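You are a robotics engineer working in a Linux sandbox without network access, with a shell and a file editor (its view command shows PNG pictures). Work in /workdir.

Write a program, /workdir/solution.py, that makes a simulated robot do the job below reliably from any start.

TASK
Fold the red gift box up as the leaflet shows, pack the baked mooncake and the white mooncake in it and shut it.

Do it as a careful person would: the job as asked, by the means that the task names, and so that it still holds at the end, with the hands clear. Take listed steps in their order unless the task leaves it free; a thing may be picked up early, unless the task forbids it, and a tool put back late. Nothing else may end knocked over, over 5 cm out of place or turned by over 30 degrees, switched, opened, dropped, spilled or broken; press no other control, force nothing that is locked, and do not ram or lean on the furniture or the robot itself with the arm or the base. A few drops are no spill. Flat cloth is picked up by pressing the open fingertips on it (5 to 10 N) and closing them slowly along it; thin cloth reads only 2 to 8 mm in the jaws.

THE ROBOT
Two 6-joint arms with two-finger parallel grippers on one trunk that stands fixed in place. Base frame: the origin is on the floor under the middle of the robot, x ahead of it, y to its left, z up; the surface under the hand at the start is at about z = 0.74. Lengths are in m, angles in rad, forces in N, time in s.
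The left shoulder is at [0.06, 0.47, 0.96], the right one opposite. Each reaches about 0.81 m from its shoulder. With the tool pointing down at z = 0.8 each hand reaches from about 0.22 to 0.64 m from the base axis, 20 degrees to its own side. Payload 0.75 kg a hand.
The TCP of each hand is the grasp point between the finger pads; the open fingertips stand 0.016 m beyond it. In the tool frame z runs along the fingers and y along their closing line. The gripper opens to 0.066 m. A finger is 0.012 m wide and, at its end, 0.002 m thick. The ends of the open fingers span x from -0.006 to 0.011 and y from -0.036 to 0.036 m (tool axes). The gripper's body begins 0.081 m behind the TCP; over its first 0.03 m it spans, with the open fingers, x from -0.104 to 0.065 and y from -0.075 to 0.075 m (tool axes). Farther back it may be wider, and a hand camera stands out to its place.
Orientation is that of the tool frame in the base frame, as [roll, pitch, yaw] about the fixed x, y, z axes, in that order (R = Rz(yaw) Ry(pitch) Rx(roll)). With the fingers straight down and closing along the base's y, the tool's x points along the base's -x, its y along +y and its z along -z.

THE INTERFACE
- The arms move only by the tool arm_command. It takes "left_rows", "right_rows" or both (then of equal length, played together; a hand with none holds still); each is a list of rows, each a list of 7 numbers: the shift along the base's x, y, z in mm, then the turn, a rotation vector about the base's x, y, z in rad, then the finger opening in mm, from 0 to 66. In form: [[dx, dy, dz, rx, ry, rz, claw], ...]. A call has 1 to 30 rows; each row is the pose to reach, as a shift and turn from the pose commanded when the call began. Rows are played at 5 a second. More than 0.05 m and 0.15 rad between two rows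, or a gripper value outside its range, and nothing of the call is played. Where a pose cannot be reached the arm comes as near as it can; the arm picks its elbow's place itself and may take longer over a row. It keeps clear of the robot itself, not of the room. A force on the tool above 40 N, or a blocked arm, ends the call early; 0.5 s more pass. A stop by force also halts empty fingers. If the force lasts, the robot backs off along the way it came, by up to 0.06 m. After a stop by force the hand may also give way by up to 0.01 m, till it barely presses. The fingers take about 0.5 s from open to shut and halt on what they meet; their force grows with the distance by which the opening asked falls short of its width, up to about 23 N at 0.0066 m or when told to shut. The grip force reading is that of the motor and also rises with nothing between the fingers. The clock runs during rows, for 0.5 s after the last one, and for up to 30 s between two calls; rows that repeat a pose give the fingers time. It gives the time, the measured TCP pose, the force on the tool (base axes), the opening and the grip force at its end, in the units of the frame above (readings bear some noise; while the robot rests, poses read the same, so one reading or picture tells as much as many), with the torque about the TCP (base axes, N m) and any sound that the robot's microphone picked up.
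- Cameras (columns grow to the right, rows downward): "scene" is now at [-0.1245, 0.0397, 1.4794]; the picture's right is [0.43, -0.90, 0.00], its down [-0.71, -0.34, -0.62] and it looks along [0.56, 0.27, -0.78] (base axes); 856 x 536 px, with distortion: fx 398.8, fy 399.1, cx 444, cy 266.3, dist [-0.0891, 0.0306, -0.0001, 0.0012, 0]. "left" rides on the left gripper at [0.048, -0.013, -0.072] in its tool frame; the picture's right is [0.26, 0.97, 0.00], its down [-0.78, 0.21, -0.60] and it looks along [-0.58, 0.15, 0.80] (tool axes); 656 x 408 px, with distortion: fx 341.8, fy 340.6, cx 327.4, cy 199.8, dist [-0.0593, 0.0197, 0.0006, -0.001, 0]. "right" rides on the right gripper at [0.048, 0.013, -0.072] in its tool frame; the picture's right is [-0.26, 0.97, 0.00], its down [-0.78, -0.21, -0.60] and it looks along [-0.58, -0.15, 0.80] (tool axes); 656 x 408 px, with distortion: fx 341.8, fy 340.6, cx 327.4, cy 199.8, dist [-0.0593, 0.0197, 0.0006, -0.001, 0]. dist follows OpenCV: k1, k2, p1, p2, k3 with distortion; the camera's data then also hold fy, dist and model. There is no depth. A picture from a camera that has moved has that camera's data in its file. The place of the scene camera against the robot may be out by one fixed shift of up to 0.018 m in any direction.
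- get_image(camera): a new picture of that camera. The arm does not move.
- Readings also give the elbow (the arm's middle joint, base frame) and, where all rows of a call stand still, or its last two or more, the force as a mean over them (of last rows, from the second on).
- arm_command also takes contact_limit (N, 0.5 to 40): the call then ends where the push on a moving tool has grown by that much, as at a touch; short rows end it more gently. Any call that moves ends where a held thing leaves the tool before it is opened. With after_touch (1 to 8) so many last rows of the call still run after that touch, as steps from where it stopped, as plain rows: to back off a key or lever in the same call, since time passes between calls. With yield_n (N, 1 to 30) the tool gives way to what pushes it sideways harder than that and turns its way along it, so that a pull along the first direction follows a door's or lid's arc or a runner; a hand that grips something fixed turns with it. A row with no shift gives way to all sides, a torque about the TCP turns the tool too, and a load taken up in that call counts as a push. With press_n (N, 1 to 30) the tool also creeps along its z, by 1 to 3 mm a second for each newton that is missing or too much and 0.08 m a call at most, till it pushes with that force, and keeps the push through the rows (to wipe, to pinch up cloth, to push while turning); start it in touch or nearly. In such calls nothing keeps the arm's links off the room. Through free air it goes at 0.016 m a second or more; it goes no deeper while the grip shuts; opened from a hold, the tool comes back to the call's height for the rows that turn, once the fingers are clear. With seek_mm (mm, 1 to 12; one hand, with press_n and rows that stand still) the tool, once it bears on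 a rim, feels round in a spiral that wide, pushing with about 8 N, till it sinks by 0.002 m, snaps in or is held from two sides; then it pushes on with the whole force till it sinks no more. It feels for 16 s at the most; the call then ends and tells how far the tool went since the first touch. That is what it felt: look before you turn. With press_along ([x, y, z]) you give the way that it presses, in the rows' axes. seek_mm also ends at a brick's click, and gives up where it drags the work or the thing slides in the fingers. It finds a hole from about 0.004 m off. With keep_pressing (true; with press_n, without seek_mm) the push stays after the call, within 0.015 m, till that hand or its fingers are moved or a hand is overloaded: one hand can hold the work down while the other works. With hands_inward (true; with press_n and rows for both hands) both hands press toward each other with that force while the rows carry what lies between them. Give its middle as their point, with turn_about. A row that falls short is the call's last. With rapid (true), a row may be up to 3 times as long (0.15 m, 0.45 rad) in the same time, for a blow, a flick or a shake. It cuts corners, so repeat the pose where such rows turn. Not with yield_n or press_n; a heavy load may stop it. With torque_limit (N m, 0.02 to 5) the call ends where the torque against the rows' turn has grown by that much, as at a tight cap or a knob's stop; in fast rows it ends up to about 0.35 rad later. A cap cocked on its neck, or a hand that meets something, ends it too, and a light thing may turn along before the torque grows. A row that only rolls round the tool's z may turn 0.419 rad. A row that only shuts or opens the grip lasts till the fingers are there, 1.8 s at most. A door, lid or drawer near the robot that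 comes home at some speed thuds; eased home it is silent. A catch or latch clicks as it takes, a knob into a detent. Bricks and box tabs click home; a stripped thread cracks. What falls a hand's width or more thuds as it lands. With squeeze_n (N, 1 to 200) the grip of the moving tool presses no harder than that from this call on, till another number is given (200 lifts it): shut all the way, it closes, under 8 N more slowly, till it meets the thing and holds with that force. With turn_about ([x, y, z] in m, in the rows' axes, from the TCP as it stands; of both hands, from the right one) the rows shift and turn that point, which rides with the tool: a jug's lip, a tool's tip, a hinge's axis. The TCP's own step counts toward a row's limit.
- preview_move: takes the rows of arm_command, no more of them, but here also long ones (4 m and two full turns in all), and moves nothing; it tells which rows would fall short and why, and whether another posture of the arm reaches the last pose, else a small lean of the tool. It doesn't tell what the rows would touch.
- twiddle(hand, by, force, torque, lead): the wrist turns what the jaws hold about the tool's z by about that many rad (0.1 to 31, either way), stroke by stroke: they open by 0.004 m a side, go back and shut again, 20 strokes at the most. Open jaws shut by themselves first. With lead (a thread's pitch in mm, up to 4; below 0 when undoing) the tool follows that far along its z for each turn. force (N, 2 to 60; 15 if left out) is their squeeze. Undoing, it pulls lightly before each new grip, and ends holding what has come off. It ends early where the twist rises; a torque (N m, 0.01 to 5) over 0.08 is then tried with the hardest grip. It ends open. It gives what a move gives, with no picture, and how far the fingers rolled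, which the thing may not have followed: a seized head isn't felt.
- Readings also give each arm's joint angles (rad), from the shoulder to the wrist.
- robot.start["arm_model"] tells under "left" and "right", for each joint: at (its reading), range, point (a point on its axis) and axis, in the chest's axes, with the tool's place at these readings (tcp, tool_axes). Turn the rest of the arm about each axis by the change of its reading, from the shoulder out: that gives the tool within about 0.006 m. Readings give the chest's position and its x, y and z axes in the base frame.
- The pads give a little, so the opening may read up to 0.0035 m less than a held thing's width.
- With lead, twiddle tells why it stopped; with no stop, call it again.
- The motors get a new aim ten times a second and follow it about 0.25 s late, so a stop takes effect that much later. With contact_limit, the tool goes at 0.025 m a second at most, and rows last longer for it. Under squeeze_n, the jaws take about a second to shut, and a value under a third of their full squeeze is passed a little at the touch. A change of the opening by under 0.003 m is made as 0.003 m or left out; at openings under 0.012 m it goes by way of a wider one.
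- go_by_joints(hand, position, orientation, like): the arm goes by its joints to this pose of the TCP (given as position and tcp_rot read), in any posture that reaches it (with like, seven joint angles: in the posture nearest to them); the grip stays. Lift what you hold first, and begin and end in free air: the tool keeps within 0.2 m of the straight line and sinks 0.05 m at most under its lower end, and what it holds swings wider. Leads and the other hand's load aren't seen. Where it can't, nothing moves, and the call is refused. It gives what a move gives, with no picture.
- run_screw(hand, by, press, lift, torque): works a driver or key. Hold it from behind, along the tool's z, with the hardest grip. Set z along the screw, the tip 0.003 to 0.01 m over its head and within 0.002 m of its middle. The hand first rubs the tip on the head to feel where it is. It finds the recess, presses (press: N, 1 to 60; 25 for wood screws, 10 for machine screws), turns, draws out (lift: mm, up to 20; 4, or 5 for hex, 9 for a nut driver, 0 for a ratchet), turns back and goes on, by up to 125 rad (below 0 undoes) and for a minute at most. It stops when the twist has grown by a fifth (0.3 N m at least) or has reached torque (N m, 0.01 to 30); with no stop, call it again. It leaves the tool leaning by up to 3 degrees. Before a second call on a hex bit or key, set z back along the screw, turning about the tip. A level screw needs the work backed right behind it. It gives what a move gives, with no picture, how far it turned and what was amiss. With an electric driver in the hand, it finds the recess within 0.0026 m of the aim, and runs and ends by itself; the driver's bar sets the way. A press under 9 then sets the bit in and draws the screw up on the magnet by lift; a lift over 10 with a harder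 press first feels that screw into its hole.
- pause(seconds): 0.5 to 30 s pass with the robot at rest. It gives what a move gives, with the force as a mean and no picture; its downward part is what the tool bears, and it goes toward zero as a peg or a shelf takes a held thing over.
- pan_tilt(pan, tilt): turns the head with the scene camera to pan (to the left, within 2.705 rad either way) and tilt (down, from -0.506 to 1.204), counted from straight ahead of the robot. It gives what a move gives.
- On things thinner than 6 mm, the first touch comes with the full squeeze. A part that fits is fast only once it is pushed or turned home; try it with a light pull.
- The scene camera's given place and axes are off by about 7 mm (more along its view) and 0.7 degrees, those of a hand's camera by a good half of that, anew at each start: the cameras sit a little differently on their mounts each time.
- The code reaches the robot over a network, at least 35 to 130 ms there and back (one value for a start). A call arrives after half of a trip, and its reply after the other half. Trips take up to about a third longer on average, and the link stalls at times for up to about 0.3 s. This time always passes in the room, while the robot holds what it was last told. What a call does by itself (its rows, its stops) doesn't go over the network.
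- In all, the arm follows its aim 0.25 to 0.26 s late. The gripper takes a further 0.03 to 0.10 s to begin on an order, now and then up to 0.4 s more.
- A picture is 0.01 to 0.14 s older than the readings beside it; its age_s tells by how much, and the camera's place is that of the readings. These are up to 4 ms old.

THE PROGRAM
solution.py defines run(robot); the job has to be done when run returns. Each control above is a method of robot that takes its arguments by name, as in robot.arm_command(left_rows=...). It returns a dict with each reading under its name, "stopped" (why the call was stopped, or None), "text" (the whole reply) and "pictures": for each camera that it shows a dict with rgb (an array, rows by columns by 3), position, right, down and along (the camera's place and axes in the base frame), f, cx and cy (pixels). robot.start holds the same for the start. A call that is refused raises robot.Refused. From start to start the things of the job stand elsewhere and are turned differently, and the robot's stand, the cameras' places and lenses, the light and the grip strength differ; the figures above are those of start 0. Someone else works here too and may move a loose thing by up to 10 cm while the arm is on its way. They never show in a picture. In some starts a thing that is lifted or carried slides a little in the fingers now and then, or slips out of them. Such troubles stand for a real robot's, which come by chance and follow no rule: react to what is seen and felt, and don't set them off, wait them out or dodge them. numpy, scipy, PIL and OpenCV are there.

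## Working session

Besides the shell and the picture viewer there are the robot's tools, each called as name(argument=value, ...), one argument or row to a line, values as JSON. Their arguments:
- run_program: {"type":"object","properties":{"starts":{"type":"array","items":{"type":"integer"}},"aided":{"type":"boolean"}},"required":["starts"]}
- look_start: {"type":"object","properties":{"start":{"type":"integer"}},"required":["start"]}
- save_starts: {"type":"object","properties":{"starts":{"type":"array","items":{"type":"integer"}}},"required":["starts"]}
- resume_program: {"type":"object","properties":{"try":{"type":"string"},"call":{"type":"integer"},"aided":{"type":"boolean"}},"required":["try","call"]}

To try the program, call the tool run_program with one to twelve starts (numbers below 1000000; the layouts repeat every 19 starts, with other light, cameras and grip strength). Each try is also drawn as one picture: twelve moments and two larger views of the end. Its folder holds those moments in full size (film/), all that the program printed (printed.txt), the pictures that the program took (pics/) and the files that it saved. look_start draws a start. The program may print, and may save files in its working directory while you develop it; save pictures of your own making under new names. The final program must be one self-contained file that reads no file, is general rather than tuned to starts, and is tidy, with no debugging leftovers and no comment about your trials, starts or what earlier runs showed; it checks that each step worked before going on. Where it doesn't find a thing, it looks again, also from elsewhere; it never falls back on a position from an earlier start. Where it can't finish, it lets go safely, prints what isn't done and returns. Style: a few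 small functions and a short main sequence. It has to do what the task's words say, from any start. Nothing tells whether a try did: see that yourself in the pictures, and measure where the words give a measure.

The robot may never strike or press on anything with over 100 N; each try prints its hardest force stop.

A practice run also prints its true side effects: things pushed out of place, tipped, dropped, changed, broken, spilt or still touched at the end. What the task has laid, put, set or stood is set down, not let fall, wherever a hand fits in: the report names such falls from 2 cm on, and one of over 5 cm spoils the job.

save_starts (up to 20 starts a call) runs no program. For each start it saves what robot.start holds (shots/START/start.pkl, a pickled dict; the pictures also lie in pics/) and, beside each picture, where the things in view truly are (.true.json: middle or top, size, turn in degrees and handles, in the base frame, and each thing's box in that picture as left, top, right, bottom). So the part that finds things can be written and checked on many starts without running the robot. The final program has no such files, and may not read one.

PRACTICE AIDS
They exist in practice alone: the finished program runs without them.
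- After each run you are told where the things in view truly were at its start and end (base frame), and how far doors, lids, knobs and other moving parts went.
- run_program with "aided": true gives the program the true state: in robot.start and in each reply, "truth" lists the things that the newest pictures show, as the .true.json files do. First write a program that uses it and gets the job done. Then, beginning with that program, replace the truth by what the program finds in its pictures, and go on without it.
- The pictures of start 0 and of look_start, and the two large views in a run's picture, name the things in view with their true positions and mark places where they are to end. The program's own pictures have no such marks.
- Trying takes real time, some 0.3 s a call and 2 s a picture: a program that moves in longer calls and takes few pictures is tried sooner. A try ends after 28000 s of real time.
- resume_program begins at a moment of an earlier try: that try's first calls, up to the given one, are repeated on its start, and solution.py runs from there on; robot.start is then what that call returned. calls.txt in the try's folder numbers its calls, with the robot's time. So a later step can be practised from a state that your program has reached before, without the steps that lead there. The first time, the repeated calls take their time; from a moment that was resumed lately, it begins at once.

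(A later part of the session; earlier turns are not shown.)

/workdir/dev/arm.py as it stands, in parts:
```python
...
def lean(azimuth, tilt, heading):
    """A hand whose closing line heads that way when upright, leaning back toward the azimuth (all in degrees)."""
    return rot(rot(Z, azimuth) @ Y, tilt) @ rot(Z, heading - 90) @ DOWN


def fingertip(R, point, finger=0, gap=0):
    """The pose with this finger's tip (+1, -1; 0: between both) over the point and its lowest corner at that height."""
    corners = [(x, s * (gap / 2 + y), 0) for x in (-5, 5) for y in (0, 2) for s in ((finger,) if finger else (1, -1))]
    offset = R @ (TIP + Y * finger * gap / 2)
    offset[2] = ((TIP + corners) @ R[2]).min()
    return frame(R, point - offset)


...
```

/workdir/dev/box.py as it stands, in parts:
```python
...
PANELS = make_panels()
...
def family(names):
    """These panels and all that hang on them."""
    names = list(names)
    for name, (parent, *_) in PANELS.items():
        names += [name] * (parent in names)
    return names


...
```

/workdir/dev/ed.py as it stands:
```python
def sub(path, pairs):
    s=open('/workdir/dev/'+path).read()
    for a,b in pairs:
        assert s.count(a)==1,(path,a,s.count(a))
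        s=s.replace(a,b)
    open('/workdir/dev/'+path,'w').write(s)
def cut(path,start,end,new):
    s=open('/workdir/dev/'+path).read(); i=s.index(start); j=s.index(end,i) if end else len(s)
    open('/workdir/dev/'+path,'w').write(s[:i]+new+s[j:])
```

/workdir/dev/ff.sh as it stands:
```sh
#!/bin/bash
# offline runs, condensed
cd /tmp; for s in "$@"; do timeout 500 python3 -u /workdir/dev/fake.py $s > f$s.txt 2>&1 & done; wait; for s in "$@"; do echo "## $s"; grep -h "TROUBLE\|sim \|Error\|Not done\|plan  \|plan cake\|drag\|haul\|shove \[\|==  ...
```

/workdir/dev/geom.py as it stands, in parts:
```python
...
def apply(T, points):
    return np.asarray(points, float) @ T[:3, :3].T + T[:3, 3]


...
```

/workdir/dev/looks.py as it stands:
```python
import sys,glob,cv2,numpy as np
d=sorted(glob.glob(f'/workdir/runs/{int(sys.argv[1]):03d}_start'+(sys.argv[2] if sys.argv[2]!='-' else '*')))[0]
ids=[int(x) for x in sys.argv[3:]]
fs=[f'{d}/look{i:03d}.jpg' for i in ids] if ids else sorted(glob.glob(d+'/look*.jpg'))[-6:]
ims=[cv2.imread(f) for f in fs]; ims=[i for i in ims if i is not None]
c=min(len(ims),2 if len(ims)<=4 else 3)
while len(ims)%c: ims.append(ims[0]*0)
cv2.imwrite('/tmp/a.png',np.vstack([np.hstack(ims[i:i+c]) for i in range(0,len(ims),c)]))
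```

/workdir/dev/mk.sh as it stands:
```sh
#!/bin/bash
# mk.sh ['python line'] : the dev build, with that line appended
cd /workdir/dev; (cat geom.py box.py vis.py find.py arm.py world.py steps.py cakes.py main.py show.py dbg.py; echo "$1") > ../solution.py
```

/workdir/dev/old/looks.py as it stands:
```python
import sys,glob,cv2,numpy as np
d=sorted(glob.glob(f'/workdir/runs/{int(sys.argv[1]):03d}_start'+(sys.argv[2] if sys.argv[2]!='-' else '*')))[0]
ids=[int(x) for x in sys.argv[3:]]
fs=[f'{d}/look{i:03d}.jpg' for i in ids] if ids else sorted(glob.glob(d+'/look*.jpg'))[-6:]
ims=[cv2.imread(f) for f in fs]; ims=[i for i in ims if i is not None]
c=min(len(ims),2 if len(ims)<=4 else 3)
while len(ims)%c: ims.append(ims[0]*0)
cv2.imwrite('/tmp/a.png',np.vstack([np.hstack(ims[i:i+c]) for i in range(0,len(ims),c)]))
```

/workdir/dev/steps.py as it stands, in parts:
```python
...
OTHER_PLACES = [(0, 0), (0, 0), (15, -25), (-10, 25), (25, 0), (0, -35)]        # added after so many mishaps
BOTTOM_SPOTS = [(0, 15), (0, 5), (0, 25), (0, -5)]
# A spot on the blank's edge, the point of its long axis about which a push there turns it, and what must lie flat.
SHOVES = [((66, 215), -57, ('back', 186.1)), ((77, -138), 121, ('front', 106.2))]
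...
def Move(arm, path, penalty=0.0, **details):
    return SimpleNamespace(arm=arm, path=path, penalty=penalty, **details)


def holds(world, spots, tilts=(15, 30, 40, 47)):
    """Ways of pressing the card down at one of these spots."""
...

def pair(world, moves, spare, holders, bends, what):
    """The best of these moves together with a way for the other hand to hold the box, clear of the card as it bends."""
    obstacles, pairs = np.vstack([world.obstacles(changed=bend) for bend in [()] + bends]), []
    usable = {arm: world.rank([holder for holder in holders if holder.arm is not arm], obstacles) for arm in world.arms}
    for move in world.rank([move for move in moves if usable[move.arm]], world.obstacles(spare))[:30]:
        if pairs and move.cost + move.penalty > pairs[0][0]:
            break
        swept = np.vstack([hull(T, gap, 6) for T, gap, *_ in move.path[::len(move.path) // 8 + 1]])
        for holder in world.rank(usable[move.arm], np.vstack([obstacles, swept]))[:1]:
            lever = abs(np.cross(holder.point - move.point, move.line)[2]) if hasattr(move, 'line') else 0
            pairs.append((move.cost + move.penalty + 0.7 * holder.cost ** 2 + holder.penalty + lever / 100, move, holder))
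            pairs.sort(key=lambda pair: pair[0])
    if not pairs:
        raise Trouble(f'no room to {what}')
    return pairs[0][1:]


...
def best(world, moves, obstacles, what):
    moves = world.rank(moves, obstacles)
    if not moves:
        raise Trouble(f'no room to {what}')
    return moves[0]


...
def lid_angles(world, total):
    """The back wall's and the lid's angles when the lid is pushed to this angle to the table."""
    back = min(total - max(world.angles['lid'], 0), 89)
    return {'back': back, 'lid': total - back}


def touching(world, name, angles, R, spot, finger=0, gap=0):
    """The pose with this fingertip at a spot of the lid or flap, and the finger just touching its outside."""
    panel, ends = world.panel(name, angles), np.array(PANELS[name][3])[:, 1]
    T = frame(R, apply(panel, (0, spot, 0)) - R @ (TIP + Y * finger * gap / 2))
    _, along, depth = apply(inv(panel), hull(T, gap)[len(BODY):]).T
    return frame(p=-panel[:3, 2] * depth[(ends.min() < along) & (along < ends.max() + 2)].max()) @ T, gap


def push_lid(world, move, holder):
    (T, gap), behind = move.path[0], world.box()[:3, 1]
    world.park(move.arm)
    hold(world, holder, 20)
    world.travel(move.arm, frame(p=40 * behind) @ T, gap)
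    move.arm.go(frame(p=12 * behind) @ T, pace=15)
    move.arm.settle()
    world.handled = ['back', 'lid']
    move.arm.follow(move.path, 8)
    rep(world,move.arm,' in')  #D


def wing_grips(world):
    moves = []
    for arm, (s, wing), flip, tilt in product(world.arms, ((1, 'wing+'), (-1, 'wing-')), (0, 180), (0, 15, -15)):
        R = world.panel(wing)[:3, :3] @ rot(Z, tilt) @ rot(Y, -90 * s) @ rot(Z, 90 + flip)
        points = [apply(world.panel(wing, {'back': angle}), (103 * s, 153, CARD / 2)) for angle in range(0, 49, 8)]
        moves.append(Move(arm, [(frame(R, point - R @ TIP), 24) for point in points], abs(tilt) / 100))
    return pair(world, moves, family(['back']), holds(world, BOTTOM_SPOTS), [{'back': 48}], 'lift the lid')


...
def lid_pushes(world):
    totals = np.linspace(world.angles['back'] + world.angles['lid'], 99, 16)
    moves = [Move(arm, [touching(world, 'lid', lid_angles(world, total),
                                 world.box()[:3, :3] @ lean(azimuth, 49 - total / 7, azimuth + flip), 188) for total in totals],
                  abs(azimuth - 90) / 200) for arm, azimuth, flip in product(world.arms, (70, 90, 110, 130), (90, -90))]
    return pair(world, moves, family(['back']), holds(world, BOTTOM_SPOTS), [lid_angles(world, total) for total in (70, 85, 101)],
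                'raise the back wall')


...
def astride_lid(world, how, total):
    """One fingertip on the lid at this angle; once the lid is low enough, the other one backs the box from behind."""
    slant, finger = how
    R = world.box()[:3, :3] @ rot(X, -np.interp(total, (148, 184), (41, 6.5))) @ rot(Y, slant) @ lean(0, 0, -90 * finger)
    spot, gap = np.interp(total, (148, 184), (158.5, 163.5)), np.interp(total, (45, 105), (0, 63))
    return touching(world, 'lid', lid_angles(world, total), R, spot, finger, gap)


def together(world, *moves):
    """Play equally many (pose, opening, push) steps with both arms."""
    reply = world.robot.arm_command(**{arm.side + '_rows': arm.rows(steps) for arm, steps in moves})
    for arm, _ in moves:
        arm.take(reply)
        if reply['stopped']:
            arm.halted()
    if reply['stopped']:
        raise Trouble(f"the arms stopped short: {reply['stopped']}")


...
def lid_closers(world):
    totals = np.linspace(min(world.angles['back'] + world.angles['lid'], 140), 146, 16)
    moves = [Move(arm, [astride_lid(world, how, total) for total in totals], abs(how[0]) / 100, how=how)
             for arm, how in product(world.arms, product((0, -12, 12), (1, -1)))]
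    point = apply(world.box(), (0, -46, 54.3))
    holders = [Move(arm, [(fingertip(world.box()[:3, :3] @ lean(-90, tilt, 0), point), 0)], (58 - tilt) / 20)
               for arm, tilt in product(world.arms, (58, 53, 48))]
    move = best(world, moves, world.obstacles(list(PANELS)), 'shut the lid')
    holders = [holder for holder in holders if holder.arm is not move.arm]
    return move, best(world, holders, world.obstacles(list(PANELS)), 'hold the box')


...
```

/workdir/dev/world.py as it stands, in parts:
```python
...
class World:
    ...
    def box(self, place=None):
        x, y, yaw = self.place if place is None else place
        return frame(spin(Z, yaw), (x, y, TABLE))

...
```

```bash
cd /workdir/dev; cat > /tmp/e3.py <<'E'
import sys; sys.path.insert(0,'/workdir/dev')
from ed import *
sub('steps.py',[
("""def pair(world,""","""def wall_holds(world):
    \"\"\"Ways of pressing on the locked front wall with a hand that leans well away from the lid.\"\"\"
    point = apply(world.box(), (0, -46, 54.3))
    return [Move(arm, [(fingertip(world.box()[:3, :3] @ lean(-90, tilt, 0), point), 0)], (58 - tilt) / 20)
            for arm, tilt in product(world.arms, (58, 53, 48, 42))]


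def pair(world,"""),
("""    return pair(world, moves, family(['back']), holds(world, BOTTOM_SPOTS), [lid_angles(world, total) for total in (70, 85, 101)],
                'raise the back wall')
""","""    return with_wall_hold(world, moves, 'raise the back wall')
"""),
("""    point = apply(world.box(), (0, -46, 54.3))
    holders = [Move(arm, [(fingertip(world.box()[:3, :3] @ lean(-90, tilt, 0), point), 0)], (58 - tilt) / 20)
               for arm, tilt in product(world.arms, (58, 53, 48))]
    move = best(world, moves, world.obstacles(list(PANELS)), 'shut the lid')
    holders = [holder for holder in holders if holder.arm is not move.arm]
    return move, best(world, holders, world.obstacles(list(PANELS)), 'hold the box')
""","""    return with_wall_hold(world, moves, 'shut the lid')
"""),
("holds(world, BOTTOM_SPOTS), [{'back': 48}]","holds(world, [(0, 15), (0, 5), (0, 25)]), [{'back': 48}]"),
("BOTTOM_SPOTS = [(0, 15), (0, 5), (0, 25), (0, -5)]\n",""),
])
cut('steps.py',"def wall_holds(world):","def pair(world,","")
sub('steps.py',[("""def push_lid(world, move, holder):""","""def with_wall_hold(world, moves, what):
    \"\"\"The left hand's best move at the lid, and a press on the front wall by the right one, leaning well away.\"\"\"
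    point, obstacles = apply(world.box(), (0, -46, 54.3)), world.obstacles(list(PANELS))
    holders = [Move(world.right, [(fingertip(world.box()[:3, :3] @ lean(-90, tilt, 0), point), 0)], (58 - tilt) / 20)
               for tilt in (58, 53, 48)]
    return best(world, moves, obstacles, what), best(world, holders, obstacles, 'hold the box')


def push_lid(world, move, holder):"""),
("""    moves = [Move(arm, [touching(world, 'lid', lid_angles(world, total),
                                 world.box()[:3, :3] @ lean(azimuth, 49 - total / 7, azimuth + flip), 188) for total in totals],
                  abs(azimuth - 90) / 200) for arm, azimuth, flip in product(world.arms, (70, 90, 110, 130), (90, -90))]
""","""    moves = [Move(world.left, [touching(world, 'lid', lid_angles(world, total),
                                        world.box()[:3, :3] @ lean(azimuth, 49 - total / 7, azimuth + flip), 188) for total in totals],
                  abs(azimuth - 90) / 200) for azimuth, flip in product((70, 90, 110, 130), (90, -90))]
"""),
("""    moves = [Move(arm, [astride_lid(world, how, total) for total in totals], abs(how[0]) / 100, how=how)
             for arm, how in product(world.arms, product((0, -12, 12), (1, -1)))]
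""","""    moves = [Move(world.left, [astride_lid(world, how, total) for total in totals], abs(how[0]) / 100, how=how)
             for how in product((0, -12, 12), (1, -1))]
"""),
])
E
python3 /tmp/e3.py && ./mk.sh && cd .. && dev/ff.sh 0 5 | sed 's/.*== 14/== 14/'; grep "plan  " /tmp/f0.txt /tmp/f5.txt | tail -6;  dev/mk.sh "FIRST,STATE=16,'/workdir/runs/084_start0/w16.pkl'"
```

```text
## 0
== 14; d to [405. -70.] ;== 15;== 16;== 17;== 18;== 19; plan cake (np.float64(39.99999999999999), 0) | r 0.81;== 20;sim 1188.5999999999988 calls 637 pics 123 cpu 99.3740770816803;
## 5
== 14; haul l 0.65 grip 0.0 to [387. 0.] ; plan | l 0.43 | r 0.88;== 15; haul r 0.24 grip 0.0 to [396. -70.] ;== 16;== 17;== 18;== 19; plan cake (np.float64(40.000000000000014), 0) | r 0.81;== 20;sim 1160.5999999999988 calls 622 pics 116 cpu 98.4892828464508;
/tmp/f5.txt:  plan  | l cost 0.43 tilt 14 az 45 cam -88 | r cost 0.88 tilt 40 az -141 cam 39
/tmp/f5.txt:  plan  | r cost 0.61 tilt 27 az -130 cam -84 | l cost 0.23 tilt 40 az 83 cam -97
/tmp/f5.txt:  plan  | l cost 0.22 tilt 27 az 40 cam 174 | r cost 0.67 tilt 40 az -94 cam 86
/tmp/f5.txt:  plan  | l cost 0.10 tilt 16 az 69 cam 92 | r cost 0.35 tilt 15 az -79 cam 101
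/tmp/f5.txt:  plan  | l cost 0.24 tilt 47 az 90 cam -90 | r cost 0.33 tilt 58 az -90 cam 90
/tmp/f5.txt:  plan  | l cost 0.31 tilt 41 az 90 cam -180 | r cost 0.33 tilt 58 az -90 cam 90
```

resume_program(
  try="084_start0",
  call=748,
  aided=true,
)

```text
start 0: the program ran to its end; ended at 2211 s after 350 calls; force stops 0; side effects: none; picture: runs/087_start0/film.png
truly, at the start (base frame, m): red gift box middle [0.414, 0.255, 0.741], turned 141.0 degrees; baked mooncake middle [0.396, -0.024, 0.755], turned 17.0 degrees; red gift box inside top [0.413, 0.254, 0.743], turned 141.0 degrees; white mooncake middle [0.411, -0.13, 0.755], turned -55.0 degrees; red gift box right front ear middle [0.38, 0.383, 0.741], turned to -0.0 degrees (shut 90.0, open 0.0); red gift box inner wall middle [0.499, 0.36, 0.741], turned to -0.0 degrees (shut 90.0, open 0.0); red gift box wall top middle [0.481, 0.338, 0.741], turned to -0.0 degrees (shut 90.0, open 0.0); red gift box front wall middle [0.463, 0.316, 0.741], turned to -0.0 degrees (shut 90.0, open 0.0); red gift box right side middle [0.331, 0.322, 0.741], turned to -0.0 degrees (shut 90.0, open 0.0); red gift box lid flap middle [0.279, 0.086, 0.741], turned to -0.0 degrees (shut 90.0, open 0.0); gift box leaflet middle [0.592, 0.63, 0.873], turned -90.0 degrees; red gift box left lid wing middle [0.393, 0.078, 0.741], turned to 0.0 degrees (shut 90.0, open 0.0); red gift box lid middle [0.321, 0.139, 0.741], turned to -0.0 degrees (shut 90.0, open 0.0); red gift box left front ear middle [0.546, 0.249, 0.741], turned to -0.0 degrees (shut 90.0, open 0.0); red gift box right back ear middle [0.283, 0.262, 0.741], turned to 0.0 degrees (shut 90.0, open 0.0); red gift box back wall middle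 [0.366, 0.195, 0.741], turned to -0.0 degrees (shut 90.0, open 0.0)
truly, at the end (base frame, m): red gift box middle [0.4, -0.071, 0.741], turned 0.0 degrees; baked mooncake middle [0.373, -0.057, 0.758], turned 16.0 degrees; red gift box inside top [0.4, -0.069, 0.743], turned 0.0 degrees; white mooncake middle [0.434, -0.059, 0.758], turned -56.0 degrees; red gift box wall top middle [0.4, -0.119, 0.793], turned to 90.1 degrees (shut 90.0, open 0.0); red gift box front wall middle [0.4, -0.122, 0.767], turned to 89.4 degrees (shut 90.0, open 0.0); red gift box inner wall middle [0.4, -0.115, 0.767], turned to 89.1 degrees (shut 90.0, open 0.0); red gift box left side middle [0.319, -0.071, 0.767], turned to 90.3 degrees (shut 90.0, open 0.0); red gift box right front ear middle [0.452, -0.119, 0.767], turned to 89.6 degrees (shut 90.0, open 0.0); red gift box left lid wing middle [0.325, -0.002, 0.828], turned to 96.2 degrees (shut 90.0, open 0.0); red gift box lid flap middle [0.4, -0.002, 0.884], turned to 56.3 degrees (shut 90.0, open 0.0); red gift box left back ear middle [0.347, -0.022, 0.767], turned to 89.2 degrees (shut 90.0, open 0.0); red gift box right side middle [0.482, -0.07, 0.767], turned to 90.5 degrees (shut 90.0, open 0.0); red gift box lid middle [0.4, 0.016, 0.826], turned to 42.6 degrees (shut 90.0, open 0.0); red gift box back wall middle [0.4, -0.002, 0.76], turned to 47.3 degrees (shut 90.0, open 0.0); red gift box right back ear middle [0.453, -0.022, 0.767], turned to 89.4 degrees (shut 90.0, open 0.0)
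truly, parts that move: red gift box right front ear turns from 90 (shut) to 0 (open) degrees: -0 at the start, -0 to 90.1 on the way, 89.6 at the end; red gift box inner wall turns from 90 (shut) to 0 (open) degrees: -0 at the start, -0 to 91.9 on the way, 89.1 at the end; red gift box wall top turns from 90 (shut) to 0 (open) degrees: -0 at the start, -0 to 91.8 on the way, 90.1 at the end; red gift box front wall turns from 90 (shut) to 0 (open) degrees: -0 at the start, -0 to 90.5 on the way, 89.4 at the end; red gift box right side turns from 90 (shut) to 0 (open) degrees: -0 at the start, -0 to 90.6 on the way, 90.5 at the end; red gift box lid flap turns from 90 (shut) to 0 (open) degrees: -0 at the start, -0 to 118 on the way, 56.3 at the end; red gift box left lid wing turns from 90 (shut) to 0 (open) degrees: 0 at the start, 0 to 97.9 on the way, 96.2 at the end; red gift box lid turns from 90 (shut) to 0 (open) degrees: -0 at the start, -0.3 to 83.4 on the way, 42.6 at the end
3  59.6] err [-1.7  2.4  1.2] gap 0 F [ 1.8 -0.1  2. ] | back=89 flap=117 lid=59 wing+=99 wing-=96 box [400. -70. 741.] 0 t0
 157 75 0 r tip [ -2.2 -51.6  63.5] err [-2.2  1.8 -2.6] gap 0 F [ 5.3  2.3 -4.6] | back=87 flap=81 lid=68 wing+=99 wing-=96 box [400. -70. 741.] 0 t0
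 alone l tip [ 3.2 53.5 43.7] err [ 3.  -0.2  1.5] gap 63 F [-1.   1.8  2.5] | back=87 flap=81 lid=68 wing+=99 wing-=96 box [400. -70. 741.] 0 t0
 down l tip [ 1.7 55.6 46.1] err [1.8 1.6 3.7] gap 63 F [-5.5 10.5  6.9] | back=90 flap=40 lid=83 wing+=99 wing-=96 box [401. -72. 741.] 0 t0
look 50 r n 163 share 0.49 mis 0.07 step [ 0.9 -0.  -0.3] [-0. -0.  0.] back=88 flap=84 lid=91 wing+=98 wing-=96
look 51 r n 131 share 0.45 mis 0.09 step [-1.9  0.9  1.4] [ 0.   0.2 -0.2] back=96 flap=84 lid=93 wing+=98 wing-=96
look 52 r n 163 share 0.60 mis 0.13 step [ 8.7 -2.1 -2.4] [ 0.  -0.1  0.1] back=93 flap=84 lid=87 wing+=98 wing-=96
look 53 r n 229 share 0.49 mis 0.03 step [ 2.9 -0.3 -2.5] [ 0.2 -0.2  0.4] back=44 flap=30 lid=46 wing+=98 wing-=94
look 54 r n 325 share 0.66 mis 0.02 step [ 0.5 -1.3 -1.3] [-0. -0.  0.] back=48 flap=57 lid=42 wing+=98 wing-=96
TROUBLE shut_lid () the lid does not stay shut | back=52 flap=56 lid=47 wing+=99 wing-=96 box [400. -71. 741.] 0 t0
search ['0.54 390 -80 -5', '0.31 400 -95 27']
search ['0.51 395 -90 3', '0.36 385 -75 -29']
search ['0.58 385 -80 -5', '0.34 395 -90 27']
search ['0.53 390 -85 -5', '0.29 400 -95 27']
survey None {}
TROUBLE shut_lid () cannot find the box | back=47 flap=56 lid=43 wing+=99 wing-=96 box [400. -71. 741.] 0 t0
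search ['0.53 390 -85 -5', '0.29 400 -95 27']
search ['0.53 395 -90 3', '0.37 385 -75 -29']
search ['0.57 385 -80 -5', '0.34 395 -95 27']
search ['0.54 390 -85 -5', '0.31 400 -95 27']
survey None {}
TROUBLE shut_lid () cannot find the box | back=47 flap=56 lid=43 wing-=96 box [400. -71. 741.] 0 t0
search ['0.52 390 -85 -5', '0.29 400 -95 27']
search ['0.53 395 -90 3', '0.37 385 -75 -29']
search ['0.58 385 -80 -5', '0.34 395 -95 27']
search ['0.53 390 -80 -5', '0.30 400 -95 27']
survey None {}
TROUBLE shut_lid () cannot find the box | back=47 flap=56 lid=43 wing-=96 box [400. -71. 741.] 0 t0
search ['0.54 390 -80 -5', '0.31 400 -95 27']
search ['0.50 395 -90 3', '0.35 385 -75 -29']
search ['0.58 385 -80 -5', '0.35 395 -95 27']
search ['0.52 390 -80 -5', '0.29 400 -95 27']
survey None {}
TROUBLE shut_lid () cannot find the box | back=47 flap=56 lid=43 wing-=96 box [400. -71. 741.] 0 t0
Not done (cannot find the box): shut_lid
```

```bash
cd /workdir; grep -v "^cake \|^search" runs/087_start0/printed.txt | cut -c1-170 | sed 's/box \[.*//; s/wing+=9[0-9] wing-=9[0-9]//; s/step \[.*\] \[.*\]//' | awk '/TROUBLE shut_lid/{exit} {print}' | sed -n '12,200p'; grep -n pause runs/087_start0/calls.txt | tr '\n' ' '; grep -h -A8 "148 80" runs/08[0-2]_start16/printed.txt | tail -9 | cut -c1-150
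```

```text
  plan  | l cost 0.12 tilt 17 az 65 cam 93 | r cost 0.34 tilt 15 az -79 cam 101
look 6 r n 111 share 0.68 mis 0.01  flap=53 
   lifted 3.3 back=42 flap=51 lid=3 wing-=94 
look 7 r n 198 share 0.75 mis 0.01  back=13 flap=52 lid=2 
back seen back=13 flap=52 lid=2  | back=14 flap=51 wing+=99 wing-=96 
  plan  | l cost 0.27 tilt 47 az 91 cam 91 | r cost 0.30 tilt 58 az -89 cam 91
look 8 r n 259 share 0.74 mis 0.01  back=13 flap=52 lid=2 
 in l tip [  2.6  47.3 139.4] err [2.3 3.3 1.8] gap 0 F [-4.8  7.9  0.3] | back=78 flap=51 lid=9  
look 9 r n 388 share 0.74 mis 0.01  back=34 flap=50 
back seen back=34 flap=50  | back=34 flap=51 wing+=99 wing-=96 
== 18 pack_cake baked t=1640 cpu 20 wall 137
look 10 r n 98 share 0.70 mis 0.01  back=34 flap=50 
   haul r cost 0.10 grip 9.1 to [405. -70.] miss [1. 0.] yaw 0 back=34  
  plan cake (np.float64(140.2227498342159), 0) | r cost 0.57 tilt 0 az -180 cam -130
   cake baked [13] [ 360.8 -180.7  740. ] seen [ 324.1 -184.1  740. ] true [ 330. -186.  755.]
  plan cake (np.float64(140.2227498342159), 0) | r cost 0.56 tilt 0 az -180 cam -130
   cake baked [14] [ 324.1 -184.1  740. ] seen [ 323.9 -183.9  740. ] true [ 330. -186.  755.]
   close [15] [-0.3 -0.8  0. ]
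   grip 51.2 3.0 height 64.95475686895031
   grip 51.2 3.1 true [381. -69. 768.]
   cake baked [17] [375.1 -68.1 742.9] seen [375.8 -67.7 742.9] true [382. -69. 758.]
   packed [-30.4   2.1   2.9] back=34  
== 19 pack_cake white t=1702 cpu 23 wall 192
look 18 r n 211 share 0.75 mis 0.01  back=33 flap=50 
  plan cake (np.float64(40.266242320524505), 0) | r cost 0.81 tilt 0 az -180 cam 130
   cake white [19] [ 437.9 -178.2  740. ] seen [ 398.6 -180.8  740. ] true [ 405. -184.  755.]
  plan cake (np.float64(40.266242320524505), 0) | r cost 0.81 tilt 0 az -180 cam 130
   cake white [20] [ 398.6 -180.8  740. ] seen [ 399.  -180.6  740. ] true [ 405. -184.  755.]
   close [21] [-1.6 -0.2  0. ]
   grip 52.1 2.8 height 64.95475686895031
   grip 52.1 2.9 true [444. -70. 769.]
   cake white [23] [436.9 -67.5 742.9] seen [438.5 -70.1 742.9] true [443. -71. 758.]
   packed [32.5 -1.   2.9] back=34  
== 20 shut_lid t=1731 cpu 25 wall 218
  plan  | l cost 0.33 tilt 41 az 90 cam -180 | r cost 0.29 tilt 58 az -90 cam 90
look 24 r n 203 share 0.68 mis 0.01  back=33 flap=50 
 in l tip [ 8.3 59.8 48.3] err [8.  5.4 4.8] gap 63 F [-3.6  7.3  3.4] | back=91 bear+=92 bear-=92 fear+=90 flap=51 front=90 inner=87 lid=40 side+=91 side-=90 top=92 wing
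 148 80 3 r tip [ -0.9 -46.1  81.1] err [-0.8  2.3  0.4] gap 0 F [-4.4 -3.5  2.2] | back=90 bear+=92 bear-=92 fear+=90 flap=51 front=89 inner=87 lid=26 side+=91 side-=90 
 148 118 5 r tip [ -2.2 -29.4  73.4] err [-2.2  2.9  1.6] gap 0 F [-4.3 -2.6  3.6] | back=90 bear+=92 bear-=92 fear+=90 flap=51 front=89 inner=87 lid=25 side+=91 side-=90
 157 112 5 r tip [ -2.5 -34.5  59.1] err [-2.4  3.1  0.5] gap 0 F [0.7 0.8 2.1] | back=90 bear+=92 bear-=92 fear+=90 flap=51 front=89 inner=87 lid=33 side+=91 side-=90 to
 157 75 0 r tip [ -0.1 -53.6  63.6] err [-0.1 -0.3 -2.4] gap 0 F [ 4.   2.8 -4.2] | back=90 bear+=92 bear-=92 fear+=90 flap=51 front=89 inner=87 lid=33 side+=91 side-=90 
 alone l tip [ 1.6 54.1 44.2] err [1.4 0.2 1.9] gap 63 F [-4.1  6.2  4.4] | back=90 bear+=92 bear-=92 fear+=90 flap=51 front=89 inner=87 lid=33 side+=91 side-=90 top=92 w
 down l tip [ 1.2 57.9 40. ] err [ 1.3  3.4 -2.8] gap 63 F [-7.1  9.8  2.1] | back=75 bear+=92 bear-=92 fear+=90 flap=51 front=89 inner=87 lid=23 side+=91 top=92 wing+=99
look 25 r n 51 share 0.14 mis 0.15  back=88 flap=84 lid=94 
look 26 r n 60 share 0.19 mis 0.19  back=89 flap=84 lid=96 
look 27 r n 49 share 0.19 mis 0.15  back=87 flap=84 lid=94 
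look 28 r n 6 share 0.12 mis 0.15  back=92 flap=64 lid=20 
look 29 r n 42 share 0.39 mis 0.10  back=96 flap=42 lid=40 
look 30 r n 72 share 0.28 mis 0.07  back=97 flap=147 lid=10 
look 31 r n 29 share 0.22 mis 0.12  back=83 flap=113 lid=52 
3:3 5.3 s pause 28:28 50.6 s pause 240:240 458.1 s pause 278:278 518.3 s pause 333:333 628.3 s pause 339:339 639.4 s pause 406:406 766.0 s pause 412:412 778.2 s pause 430:430 814.7 s pause 437:437 830.4 s pause 443:443 840.8 s pause 463:463 883.1 s pause 470:470 898.7 s pause 476:476 909.9 s pause 495:495 958.0 s pause 502:502 973.2 s pause 508:508 982.5 s pause 528:528 1035.3 s pause 535:535 1049.7 s pause 541:541 1058.9 s pause 562:562 1106.8 s pause 581:581 1156.5 s pause 587:587 1166.3 s pause 612:612 1212.9 s pause 639:639 1264.3 s pause 653:653 1289.6 s pause 675:675 1331.5 s pause 703:703 1393.0 s pause 709:709 1404.5 s pause 742:742 1486.1 s pause 748:748 1495.9 s pause 751:751 1497.6 s pause 772:772 1542.3 s pause 778:778 1553.3 s pause 805:805 1625.7 s pause 811:811 1639.7 s pause 855:855 1701.9 s pause 880:880 1731.3 s pause 901:901 1779.0 s pause 956:956 1919.2 s pause 998:998 2026.5 s pause 1030:1030 2116.5 s pause  148 80 3 r tip [  1.2 -47.6  84.3] err [1.2 0.8 3.5] gap 0 F [-4.9 -4.   4.1] | back=89 flap=84 lid=57 wing+=99 wing-=96 box [403. -79. 741.] 9 t0
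 148 125 5 r tip [  7.5 -34.2  74.7] err [ 7.2 -5.1  3.6] gap 0 F [-3.8 -7.   4.2] | back=84 flap=103 lid=66 wing+=99 wing-=96 box [405. -77. 741.] 9 
 148 125 8 r tip [  5.7 -32.1  74.5] err [ 5.5 -3.   3.3] gap 0 F [-3.6 -6.5  2.4] | back=85 flap=113 lid=63 wing+=99 wing-=96 box [405. -77. 741.] 9 
 148 125 9 r tip [  5.6 -31.3  74.8] err [ 5.4 -2.2  3.6] gap 0 F [-2.5 -6.2  1.9] | back=85 flap=115 lid=63 wing+=99 wing-=96 box [405. -77. 741.] 9 
 157 119 9 r tip [  2.7 -32.9  61.7] err [2.6 1.6 3.5] gap 0 F [-0.8 -2.4  1. ] | back=87 flap=120 lid=67 wing+=99 wing-=96 box [405. -77. 741.] 9 t0
 157 75 0 r tip [  1.4 -52.8  66.6] err [1.4 0.6 0.5] gap 0 F [ 4.3  2.8 -4.2] | back=87 flap=98 lid=68 wing+=99 wing-=96 box [405. -77. 741.] 9 t0
 alone l tip [ 0.6 52.4 43.2] err [ 0.5 -1.1  0.8] gap 63 F [-3.7  3.8  3.7] | back=87 flap=98 lid=68 wing+=99 wing-=96 box [405. -77. 741.] 9 t0
 down l tip [ 1.6 54.4 41.4] err [ 1.5  0.5 -1. ] gap 63 F [-5.9  9.5  3. ] | back=88 flap=87 lid=92 wing+=98 wing-=95 box [405. -77. 741.] 9 t0
off back=87.7 lid=95.2 flap=84.5 wing+=98.1 wing-=94.9 bear-=89.5 front=89.4 tab [-44.08, 0.96]
```

```bash
cd /workdir; grep -A60 "^== 20" runs/087_start0/printed.txt | grep -v "^search" | sed 's/bear.=[0-9]* //g; s/fear.=[0-9]* //g; s/front=[0-9]* inner=[0-9]* //; s/side.=[0-9]* //g; s/top=[0-9]* //; s/step \[.*\] \[.*\]//; s/wing+=9[0-9] wing-=9[0-9]//' | cut -c1-150 | sed -n '4,9p;17,50p'; grep -h -B1 -A8 "148 80" runs/082_start16/printed.txt | cut -c1-150; python3 dev/looks.py 87 0 24 25 26 50 52 54
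```

```text
 in l tip [ 8.3 59.8 48.3] err [8.  5.4 4.8] gap 63 F [-3.6  7.3  3.4] | back=91 flap=51 lid=40  box [411. -74. 746.] 0 t5
 148 80 3 r tip [ -0.9 -46.1  81.1] err [-0.8  2.3  0.4] gap 0 F [-4.4 -3.5  2.2] | back=90 flap=51 lid=26  box [ 407. -101.  741.] 1 t0
 148 118 5 r tip [ -2.2 -29.4  73.4] err [-2.2  2.9  1.6] gap 0 F [-4.3 -2.6  3.6] | back=90 flap=51 lid=25  box [ 407. -104.  741.] 1 t0
 157 112 5 r tip [ -2.5 -34.5  59.1] err [-2.4  3.1  0.5] gap 0 F [0.7 0.8 2.1] | back=90 flap=51 lid=33  box [ 407. -104.  741.] 1 t0
 157 75 0 r tip [ -0.1 -53.6  63.6] err [-0.1 -0.3 -2.4] gap 0 F [ 4.   2.8 -4.2] | back=90 flap=51 lid=33  box [ 407. -105.  741.] 1 t0
 alone l tip [ 1.6 54.1 44.2] err [1.4 0.2 1.9] gap 63 F [-4.1  6.2  4.4] | back=90 flap=51 lid=33  box [ 407. -105.  741.] 1 t0
look 31 r n 29 share 0.22 mis 0.12  back=83 flap=113 lid=52 
TROUBLE shut_lid () cannot make out the box's back and lid and flap | back=49 lid=17  box [ 406. -146.  741.] 1 t0
survey (np.float64(440.0), np.float64(-150.0), np.float64(0.004587177807284348)) {}
look 33 r n 68 share 0.68 mis 0.01  back=45 flap=47 lid=13 
   haul r cost 0.94 grip 8.9 to [405. -70.] miss [1. 0.] yaw 0 back=44 lid=14  box [410. -71. 741.] 1 t0
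  plan  | l cost 0.33 tilt 41 az 90 cam -180 | r cost 0.29 tilt 58 az -90 cam 90
look 35 r n 199 share 0.62 mis 0.01  back=44 flap=47 lid=13 
 in l tip [ 4.2 55.4 48.1] err [3.6 0.8 4.6] gap 63 F [-4.3  6.5  4.1] | back=91 flap=47 lid=48  box [410. -71. 741.] 1 t0
 148 80 3 r tip [  0.1 -48.   83.2] err [0.  0.4 2.4] gap 0 F [-3.8 -4.   5.1] | back=89 flap=81 lid=57  box [410. -72. 741.] 1 t0
 148 118 5 r tip [  4.8 -36.5  73.4] err [ 4.6 -4.2  1.7] gap 0 F [-3.2 -7.6  3.9] | back=88 flap=106 lid=60  box [411. -72. 741.] 1 t0
 148 118 7 r tip [  3.9 -34.9  72.9] err [ 3.7 -2.6  1.2] gap 0 F [-4.1 -5.7  2.2] | back=87 flap=109 lid=60  box [411. -72. 741.] 1 t0
 148 118 8 r tip [  3.6 -33.6  73. ] err [ 3.4 -1.3  1.3] gap 0 F [-3.2 -6.   2.7] | back=89 flap=115 lid=58  box [411. -72. 741.] 1 t0
 157 112 8 r tip [  0.3 -36.5  60.3] err [0.3 1.2 1.8] gap 0 F [ 1.3 -1.2  2.3] | back=90 flap=117 lid=62  box [411. -72. 741.] 1 t0
 157 75 0 r tip [ -0.6 -52.6  63.3] err [-0.6  0.7 -2.7] gap 0 F [ 3.4  2.2 -4.6] | back=90 flap=83 lid=64  box [411. -72. 741.] 1 t0
 alone l tip [-0.3 53.2 42.9] err [-0.4 -0.4  0.5] gap 63 F [-4.5  4.6  3.5] | back=90 flap=83 lid=64  box [411. -72. 741.] 1 t0
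 down l tip [ 2.4 53.8 46.6] err [2.2 0.1 4.1] gap 62 F [-5.9 10.2  6.6] | back=91 flap=42 lid=83  box [413. -75. 741.] 1 t0
look 36 r n 161 share 0.43 mis 0.10  back=86 flap=84 lid=93 
look 37 r n 127 share 0.47 mis 0.13  back=92 flap=84 lid=93 
look 38 r n 167 share 0.57 mis 0.13  back=93 flap=84 lid=87 
look 39 r n 272 share 0.56 mis 0.03  back=48 flap=33 lid=40 
look 40 r n 268 share 0.71 mis 0.01  back=48 flap=53 lid=40 
look 41 r n 151 share 0.74 mis 0.01  back=47 flap=54 lid=41 
   haul r cost 0.64 grip 9.0 to [396. -70.] miss [ 2. -1.] yaw -0 flap=54 lid=40  box [401. -71. 741.] 0 t0
  plan  | l cost 0.32 tilt 41 az 90 cam 180 | r cost 0.33 tilt 58 az -90 cam 90
look 43 r n 214 share 0.59 mis 0.01  back=46 flap=54 lid=42 
 in l tip [ 3.3 51.8 51.9] err [ 2.4 -0.8  7.8] gap 61 F [-4.9  6.6  4.7] | back=89 flap=54 lid=50  box [401. -71. 741.] 0 t0
 148 80 3 r tip [ -1.9 -47.2  80.8] err [-2.   1.2  0.1] gap 0 F [-3.6 -3.8  3.5] | back=90 flap=88 lid=53  box [402. -72. 741.] 0 t0
 148 118 5 r tip [  0.5 -32.2  72.2] err [0.3 0.1 0.4] gap 0 F [-4.  -5.7  3.2] | back=90 flap=118 lid=48  box [402. -72. 741.] 0 t0
 157 112 5 r tip [ -2.4 -36.   58.8] err [-2.4  1.6  0.3] gap 0 F [ 0.3 -0.9  2.8] | back=89 flap=114 lid=59  box [402. -72. 741.] 0 t0
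 157 75 0 r tip [ -2.3 -53.2  63.5] err [-2.3  0.2 -2.6] gap 0 F [ 3.5  2.9 -4.5] | back=89 flap=88 lid=59  box [402. -72. 741.] 0 t0
 alone l tip [ 5.1 50.4 51.8] err [ 4.9 -2.4  9.6] gap 62 F [-1.9  4.2  9. ] | back=89 flap=88 lid=59  box [402. -72. 741.] 0 t0
 down l tip [ 4.9 52.3 51.1] err [ 4.7 -1.   9. ] gap 62 F [-3.2  5.7  8.5] | back=87 flap=52 lid=83  box [402. -72. 741.] 0 t0
look 44 r n 154 share 0.47 mis 0.07  back=84 flap=84 lid=95 
look 45 r n 134 share 0.47 mis 0.09  back=96 flap=84 lid=94 
 in l tip [ 5.9 56.9 45.7] err [5.7 2.7 1.9] gap 62 F [-5.   7.9  3.1] | back=90 flap=50 lid=49 wing+=99 wing-=96 box [404. -75. 742.] 9 t1
 148 80 3 r tip [  1.2 -47.6  84.3] err [1.2 0.8 3.5] gap 0 F [-4.9 -4.   4.1] | back=89 flap=84 lid=57 wing+=99 wing-=96 box [403. -79. 741.] 9 t0
 148 125 5 r tip [  7.5 -34.2  74.7] err [ 7.2 -5.1  3.6] gap 0 F [-3.8 -7.   4.2] | back=84 flap=103 lid=66 wing+=99 wing-=96 box [405. -77. 741.] 9 
 148 125 8 r tip [  5.7 -32.1  74.5] err [ 5.5 -3.   3.3] gap 0 F [-3.6 -6.5  2.4] | back=85 flap=113 lid=63 wing+=99 wing-=96 box [405. -77. 741.] 9 
 148 125 9 r tip [  5.6 -31.3  74.8] err [ 5.4 -2.2  3.6] gap 0 F [-2.5 -6.2  1.9] | back=85 flap=115 lid=63 wing+=99 wing-=96 box [405. -77. 741.] 9 
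 157 119 9 r tip [  2.7 -32.9  61.7] err [2.6 1.6 3.5] gap 0 F [-0.8 -2.4  1. ] | back=87 flap=120 lid=67 wing+=99 wing-=96 box [405. -77. 741.] 9 t0
 157 75 0 r tip [  1.4 -52.8  66.6] err [1.4 0.6 0.5] gap 0 F [ 4.3  2.8 -4.2] | back=87 flap=98 lid=68 wing+=99 wing-=96 box [405. -77. 741.] 9 t0
 alone l tip [ 0.6 52.4 43.2] err [ 0.5 -1.1  0.8] gap 63 F [-3.7  3.8  3.7] | back=87 flap=98 lid=68 wing+=99 wing-=96 box [405. -77. 741.] 9 t0
 down l tip [ 1.6 54.4 41.4] err [ 1.5  0.5 -1. ] gap 63 F [-5.9  9.5  3. ] | back=88 flap=87 lid=92 wing+=98 wing-=95 box [405. -77. 741.] 9 t0
off back=87.7 lid=95.2 flap=84.5 wing+=98.1 wing-=94.9 bear-=89.5 front=89.4 tab [-44.08, 0.96]
```

View /tmp/a.png

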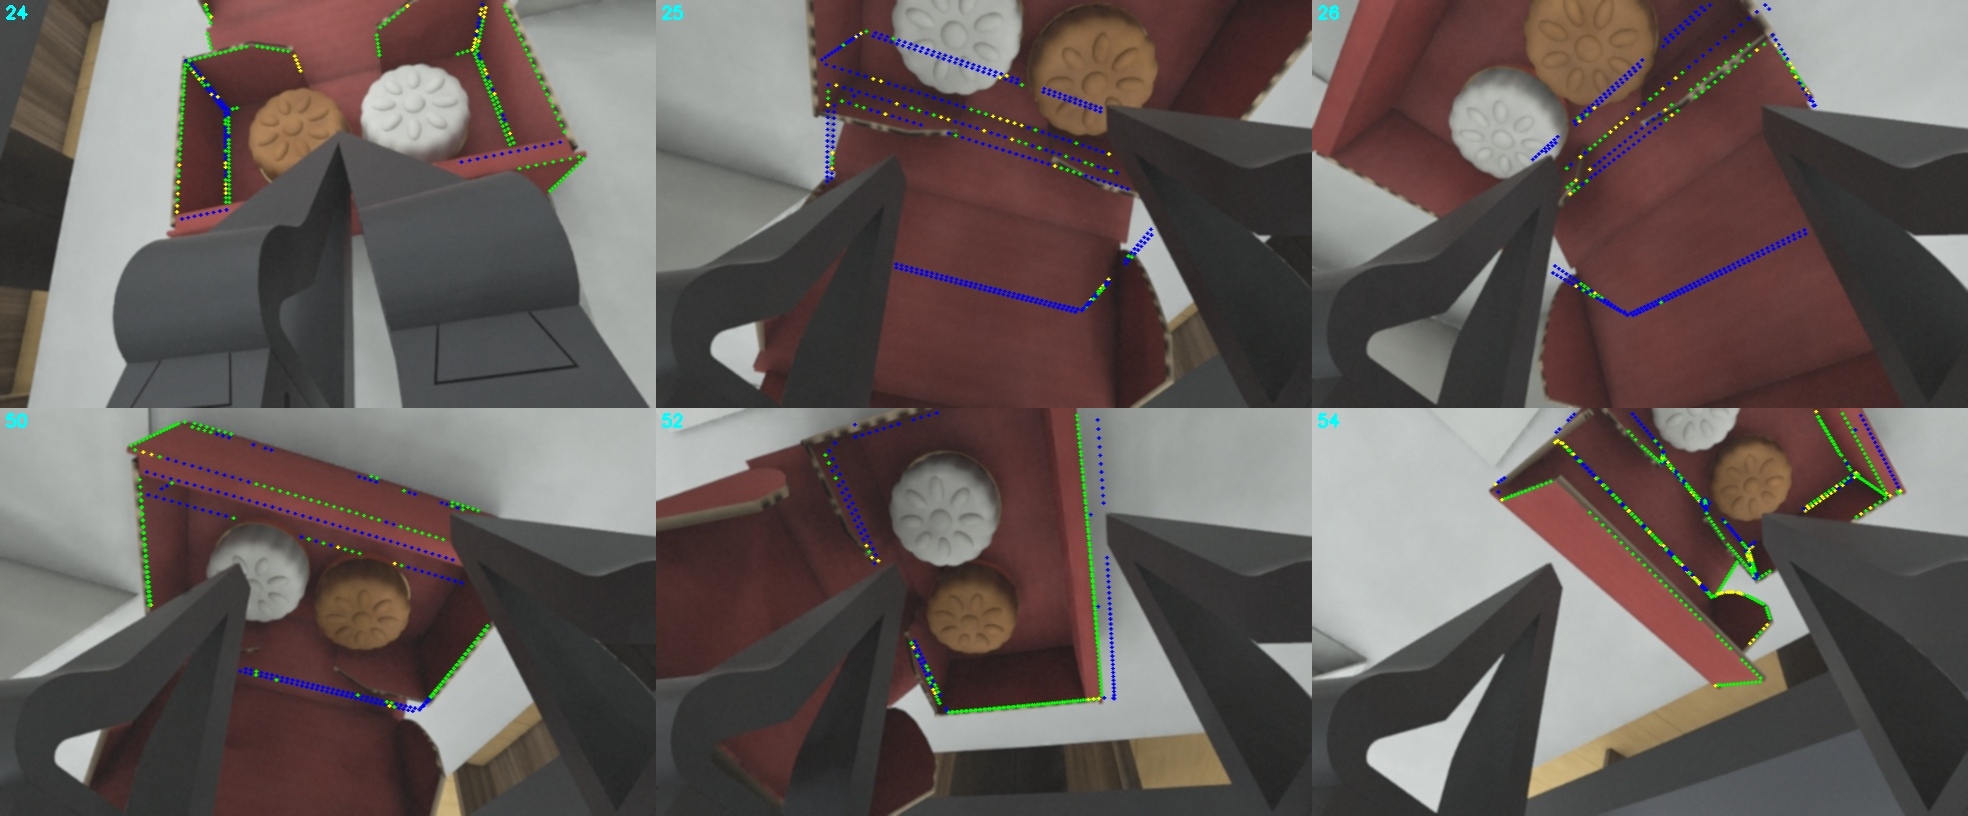

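```bash
cd /workdir; grep " in l tip\|back seen\|lifted" runs/087_start0/printed.txt | head -4 | cut -c1-200;  grep -h " in l tip" runs/07[5-9]_start16/printed.txt runs/08[0-2]_start16/printed.txt | cut -c1-170; grep -n "" runs/087_start0/calls.txt | sed -n '778,812p' | tr '\n' ';' | sed 's/[0-9]*://g; s/arm_command/a/g'
```

```text
   lifted 3.3 back=42 flap=51 lid=3 wing-=94 box [400. -73. 741.] 2 t0
back seen back=13 flap=52 lid=2 wing+=98 wing-=97 | back=14 flap=51 wing+=99 wing-=96 box [399. -74. 741.] 1 t0
 in l tip [  2.6  47.3 139.4] err [2.3 3.3 1.8] gap 0 F [-4.8  7.9  0.3] | back=78 flap=51 lid=9 wing+=99 wing-=96 box [400. -79. 750.] 1 t9
back seen back=34 flap=50 wing+=97 wing-=97 | back=34 flap=51 wing+=99 wing-=96 box [395. -88. 741.] 1 t0
 in l tip [  5.  -14.6  82. ] err [4.8 1.7 5.1] gap 0 F [-4.2  7.3  2.4] | back=91 bear+=92 bear-=92 flap=103 front=89 inner=93 lid=67 side+=91 side-=90 top=86 wing+=99 w
 in l tip [  2.6  51.6 119.6] err [2.5 1.4 1.7] gap 0 F [-4.5  6.9  1.8] | back=24 flap=51 lid=83 wing+=99 wing-=96 box [409. -70. 741.] 8 t0
 in l tip [  0.1 166.7 101.4] err [ 0.1  0.3 -0.7] gap 0 F [ 0.3  0.5 -3.4] | flap=51 wing+=99 wing-=96 box [409. -70. 741.] 8 t0
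 in l tip [ -0.4 166.  102.6] err [-0.5 -0.4  0.5] gap 0 F [-0.4 -0.5 -4. ] | flap=51 wing+=99 wing-=96 box [407. -72. 741.] 8 t0
 in l tip [ -0.2 165.5 101.8] err [-0.2 -0.9 -0.3] gap 0 F [ 0.2  1.4 -3.8] | flap=51 wing+=99 wing-=96 box [405. -74. 741.] 8 t0
 in l tip [  0.1 166.3 101.2] err [ 0.1 -0.  -0.9] gap 0 F [-1.   0.6 -3.5] | flap=51 wing+=99 wing-=96 box [404. -76. 741.] 8 t0
 in l tip [ -0.4 166.2 101.1] err [-0.4 -0.2 -1. ] gap 0 F [-0.3  1.1 -4.3] | flap=51 wing+=99 wing-=96 box [403. -78. 741.] 8 t0
 in l tip [ -0.3 165.9 102. ] err [-0.2 -0.4 -0.1] gap 0 F [-0.7  1.1 -3.7] | flap=51 wing+=99 wing-=96 box [401. -80. 741.] 8 t0
 in l tip [  2.2  47.7 138.9] err [2.2 0.3 1.2] gap 0 F [-4.8  7.1  1.1] | back=88 flap=51 lid=10 wing+=99 wing-=96 box [409. -71. 741.] 8 t0
 in l tip [  5.3   8.5 100. ] err [5.2 1.8 2.6] gap 0 F [-3.9  8.   3.1] | back=90 flap=51 lid=41 wing+=99 wing-=96 box [404. -75. 743.] 9 t2
 in l tip [ 6.2 56.1 45.7] err [6.1 1.8 1.9] gap 62 F [-3.6  8.   3.1] | back=90 flap=50 lid=50 wing+=99 wing-=96 box [404. -75. 742.] 9 t1
 in l tip [ 5.9 56.9 45.7] err [5.7 2.7 1.9] gap 62 F [-5.   7.9  3.1] | back=90 flap=50 lid=49 wing+=99 wing-=96 box [404. -75. 742.] 9 t1
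778 1553.3 s pause;779 1555.9 s a;780 1557.6 s a;781 1557.7 s get_image;782 1560.7 s a;783 1563.4 s a;784 1565.0 s a;785 1567.5 s a;786 1570.5 s a;787 1574.2 s a;788 1575.5 s a;789 1582.3 s a;790 1586.4 s a;791 1586.5 s get_image;792 1592.5 s a;793 1598.5 s a;794 1603.2 s a;795 1603.3 s get_image;796 1606.0 s a;797 1609.7 s a;798 1610.7 s a;799 1611.5 s a;800 1612.4 s a;801 1613.2 s a;802 1614.0 s a;803 1620.0 s a;804 1622.0 s a;805 1625.7 s pause;806 1628.7 s a;807 1630.2 s a;808 1631.6 s a;809 1634.5 s a;810 1634.7 s get_image;811 1639.7 s pause;812 1643.3 s a;
```

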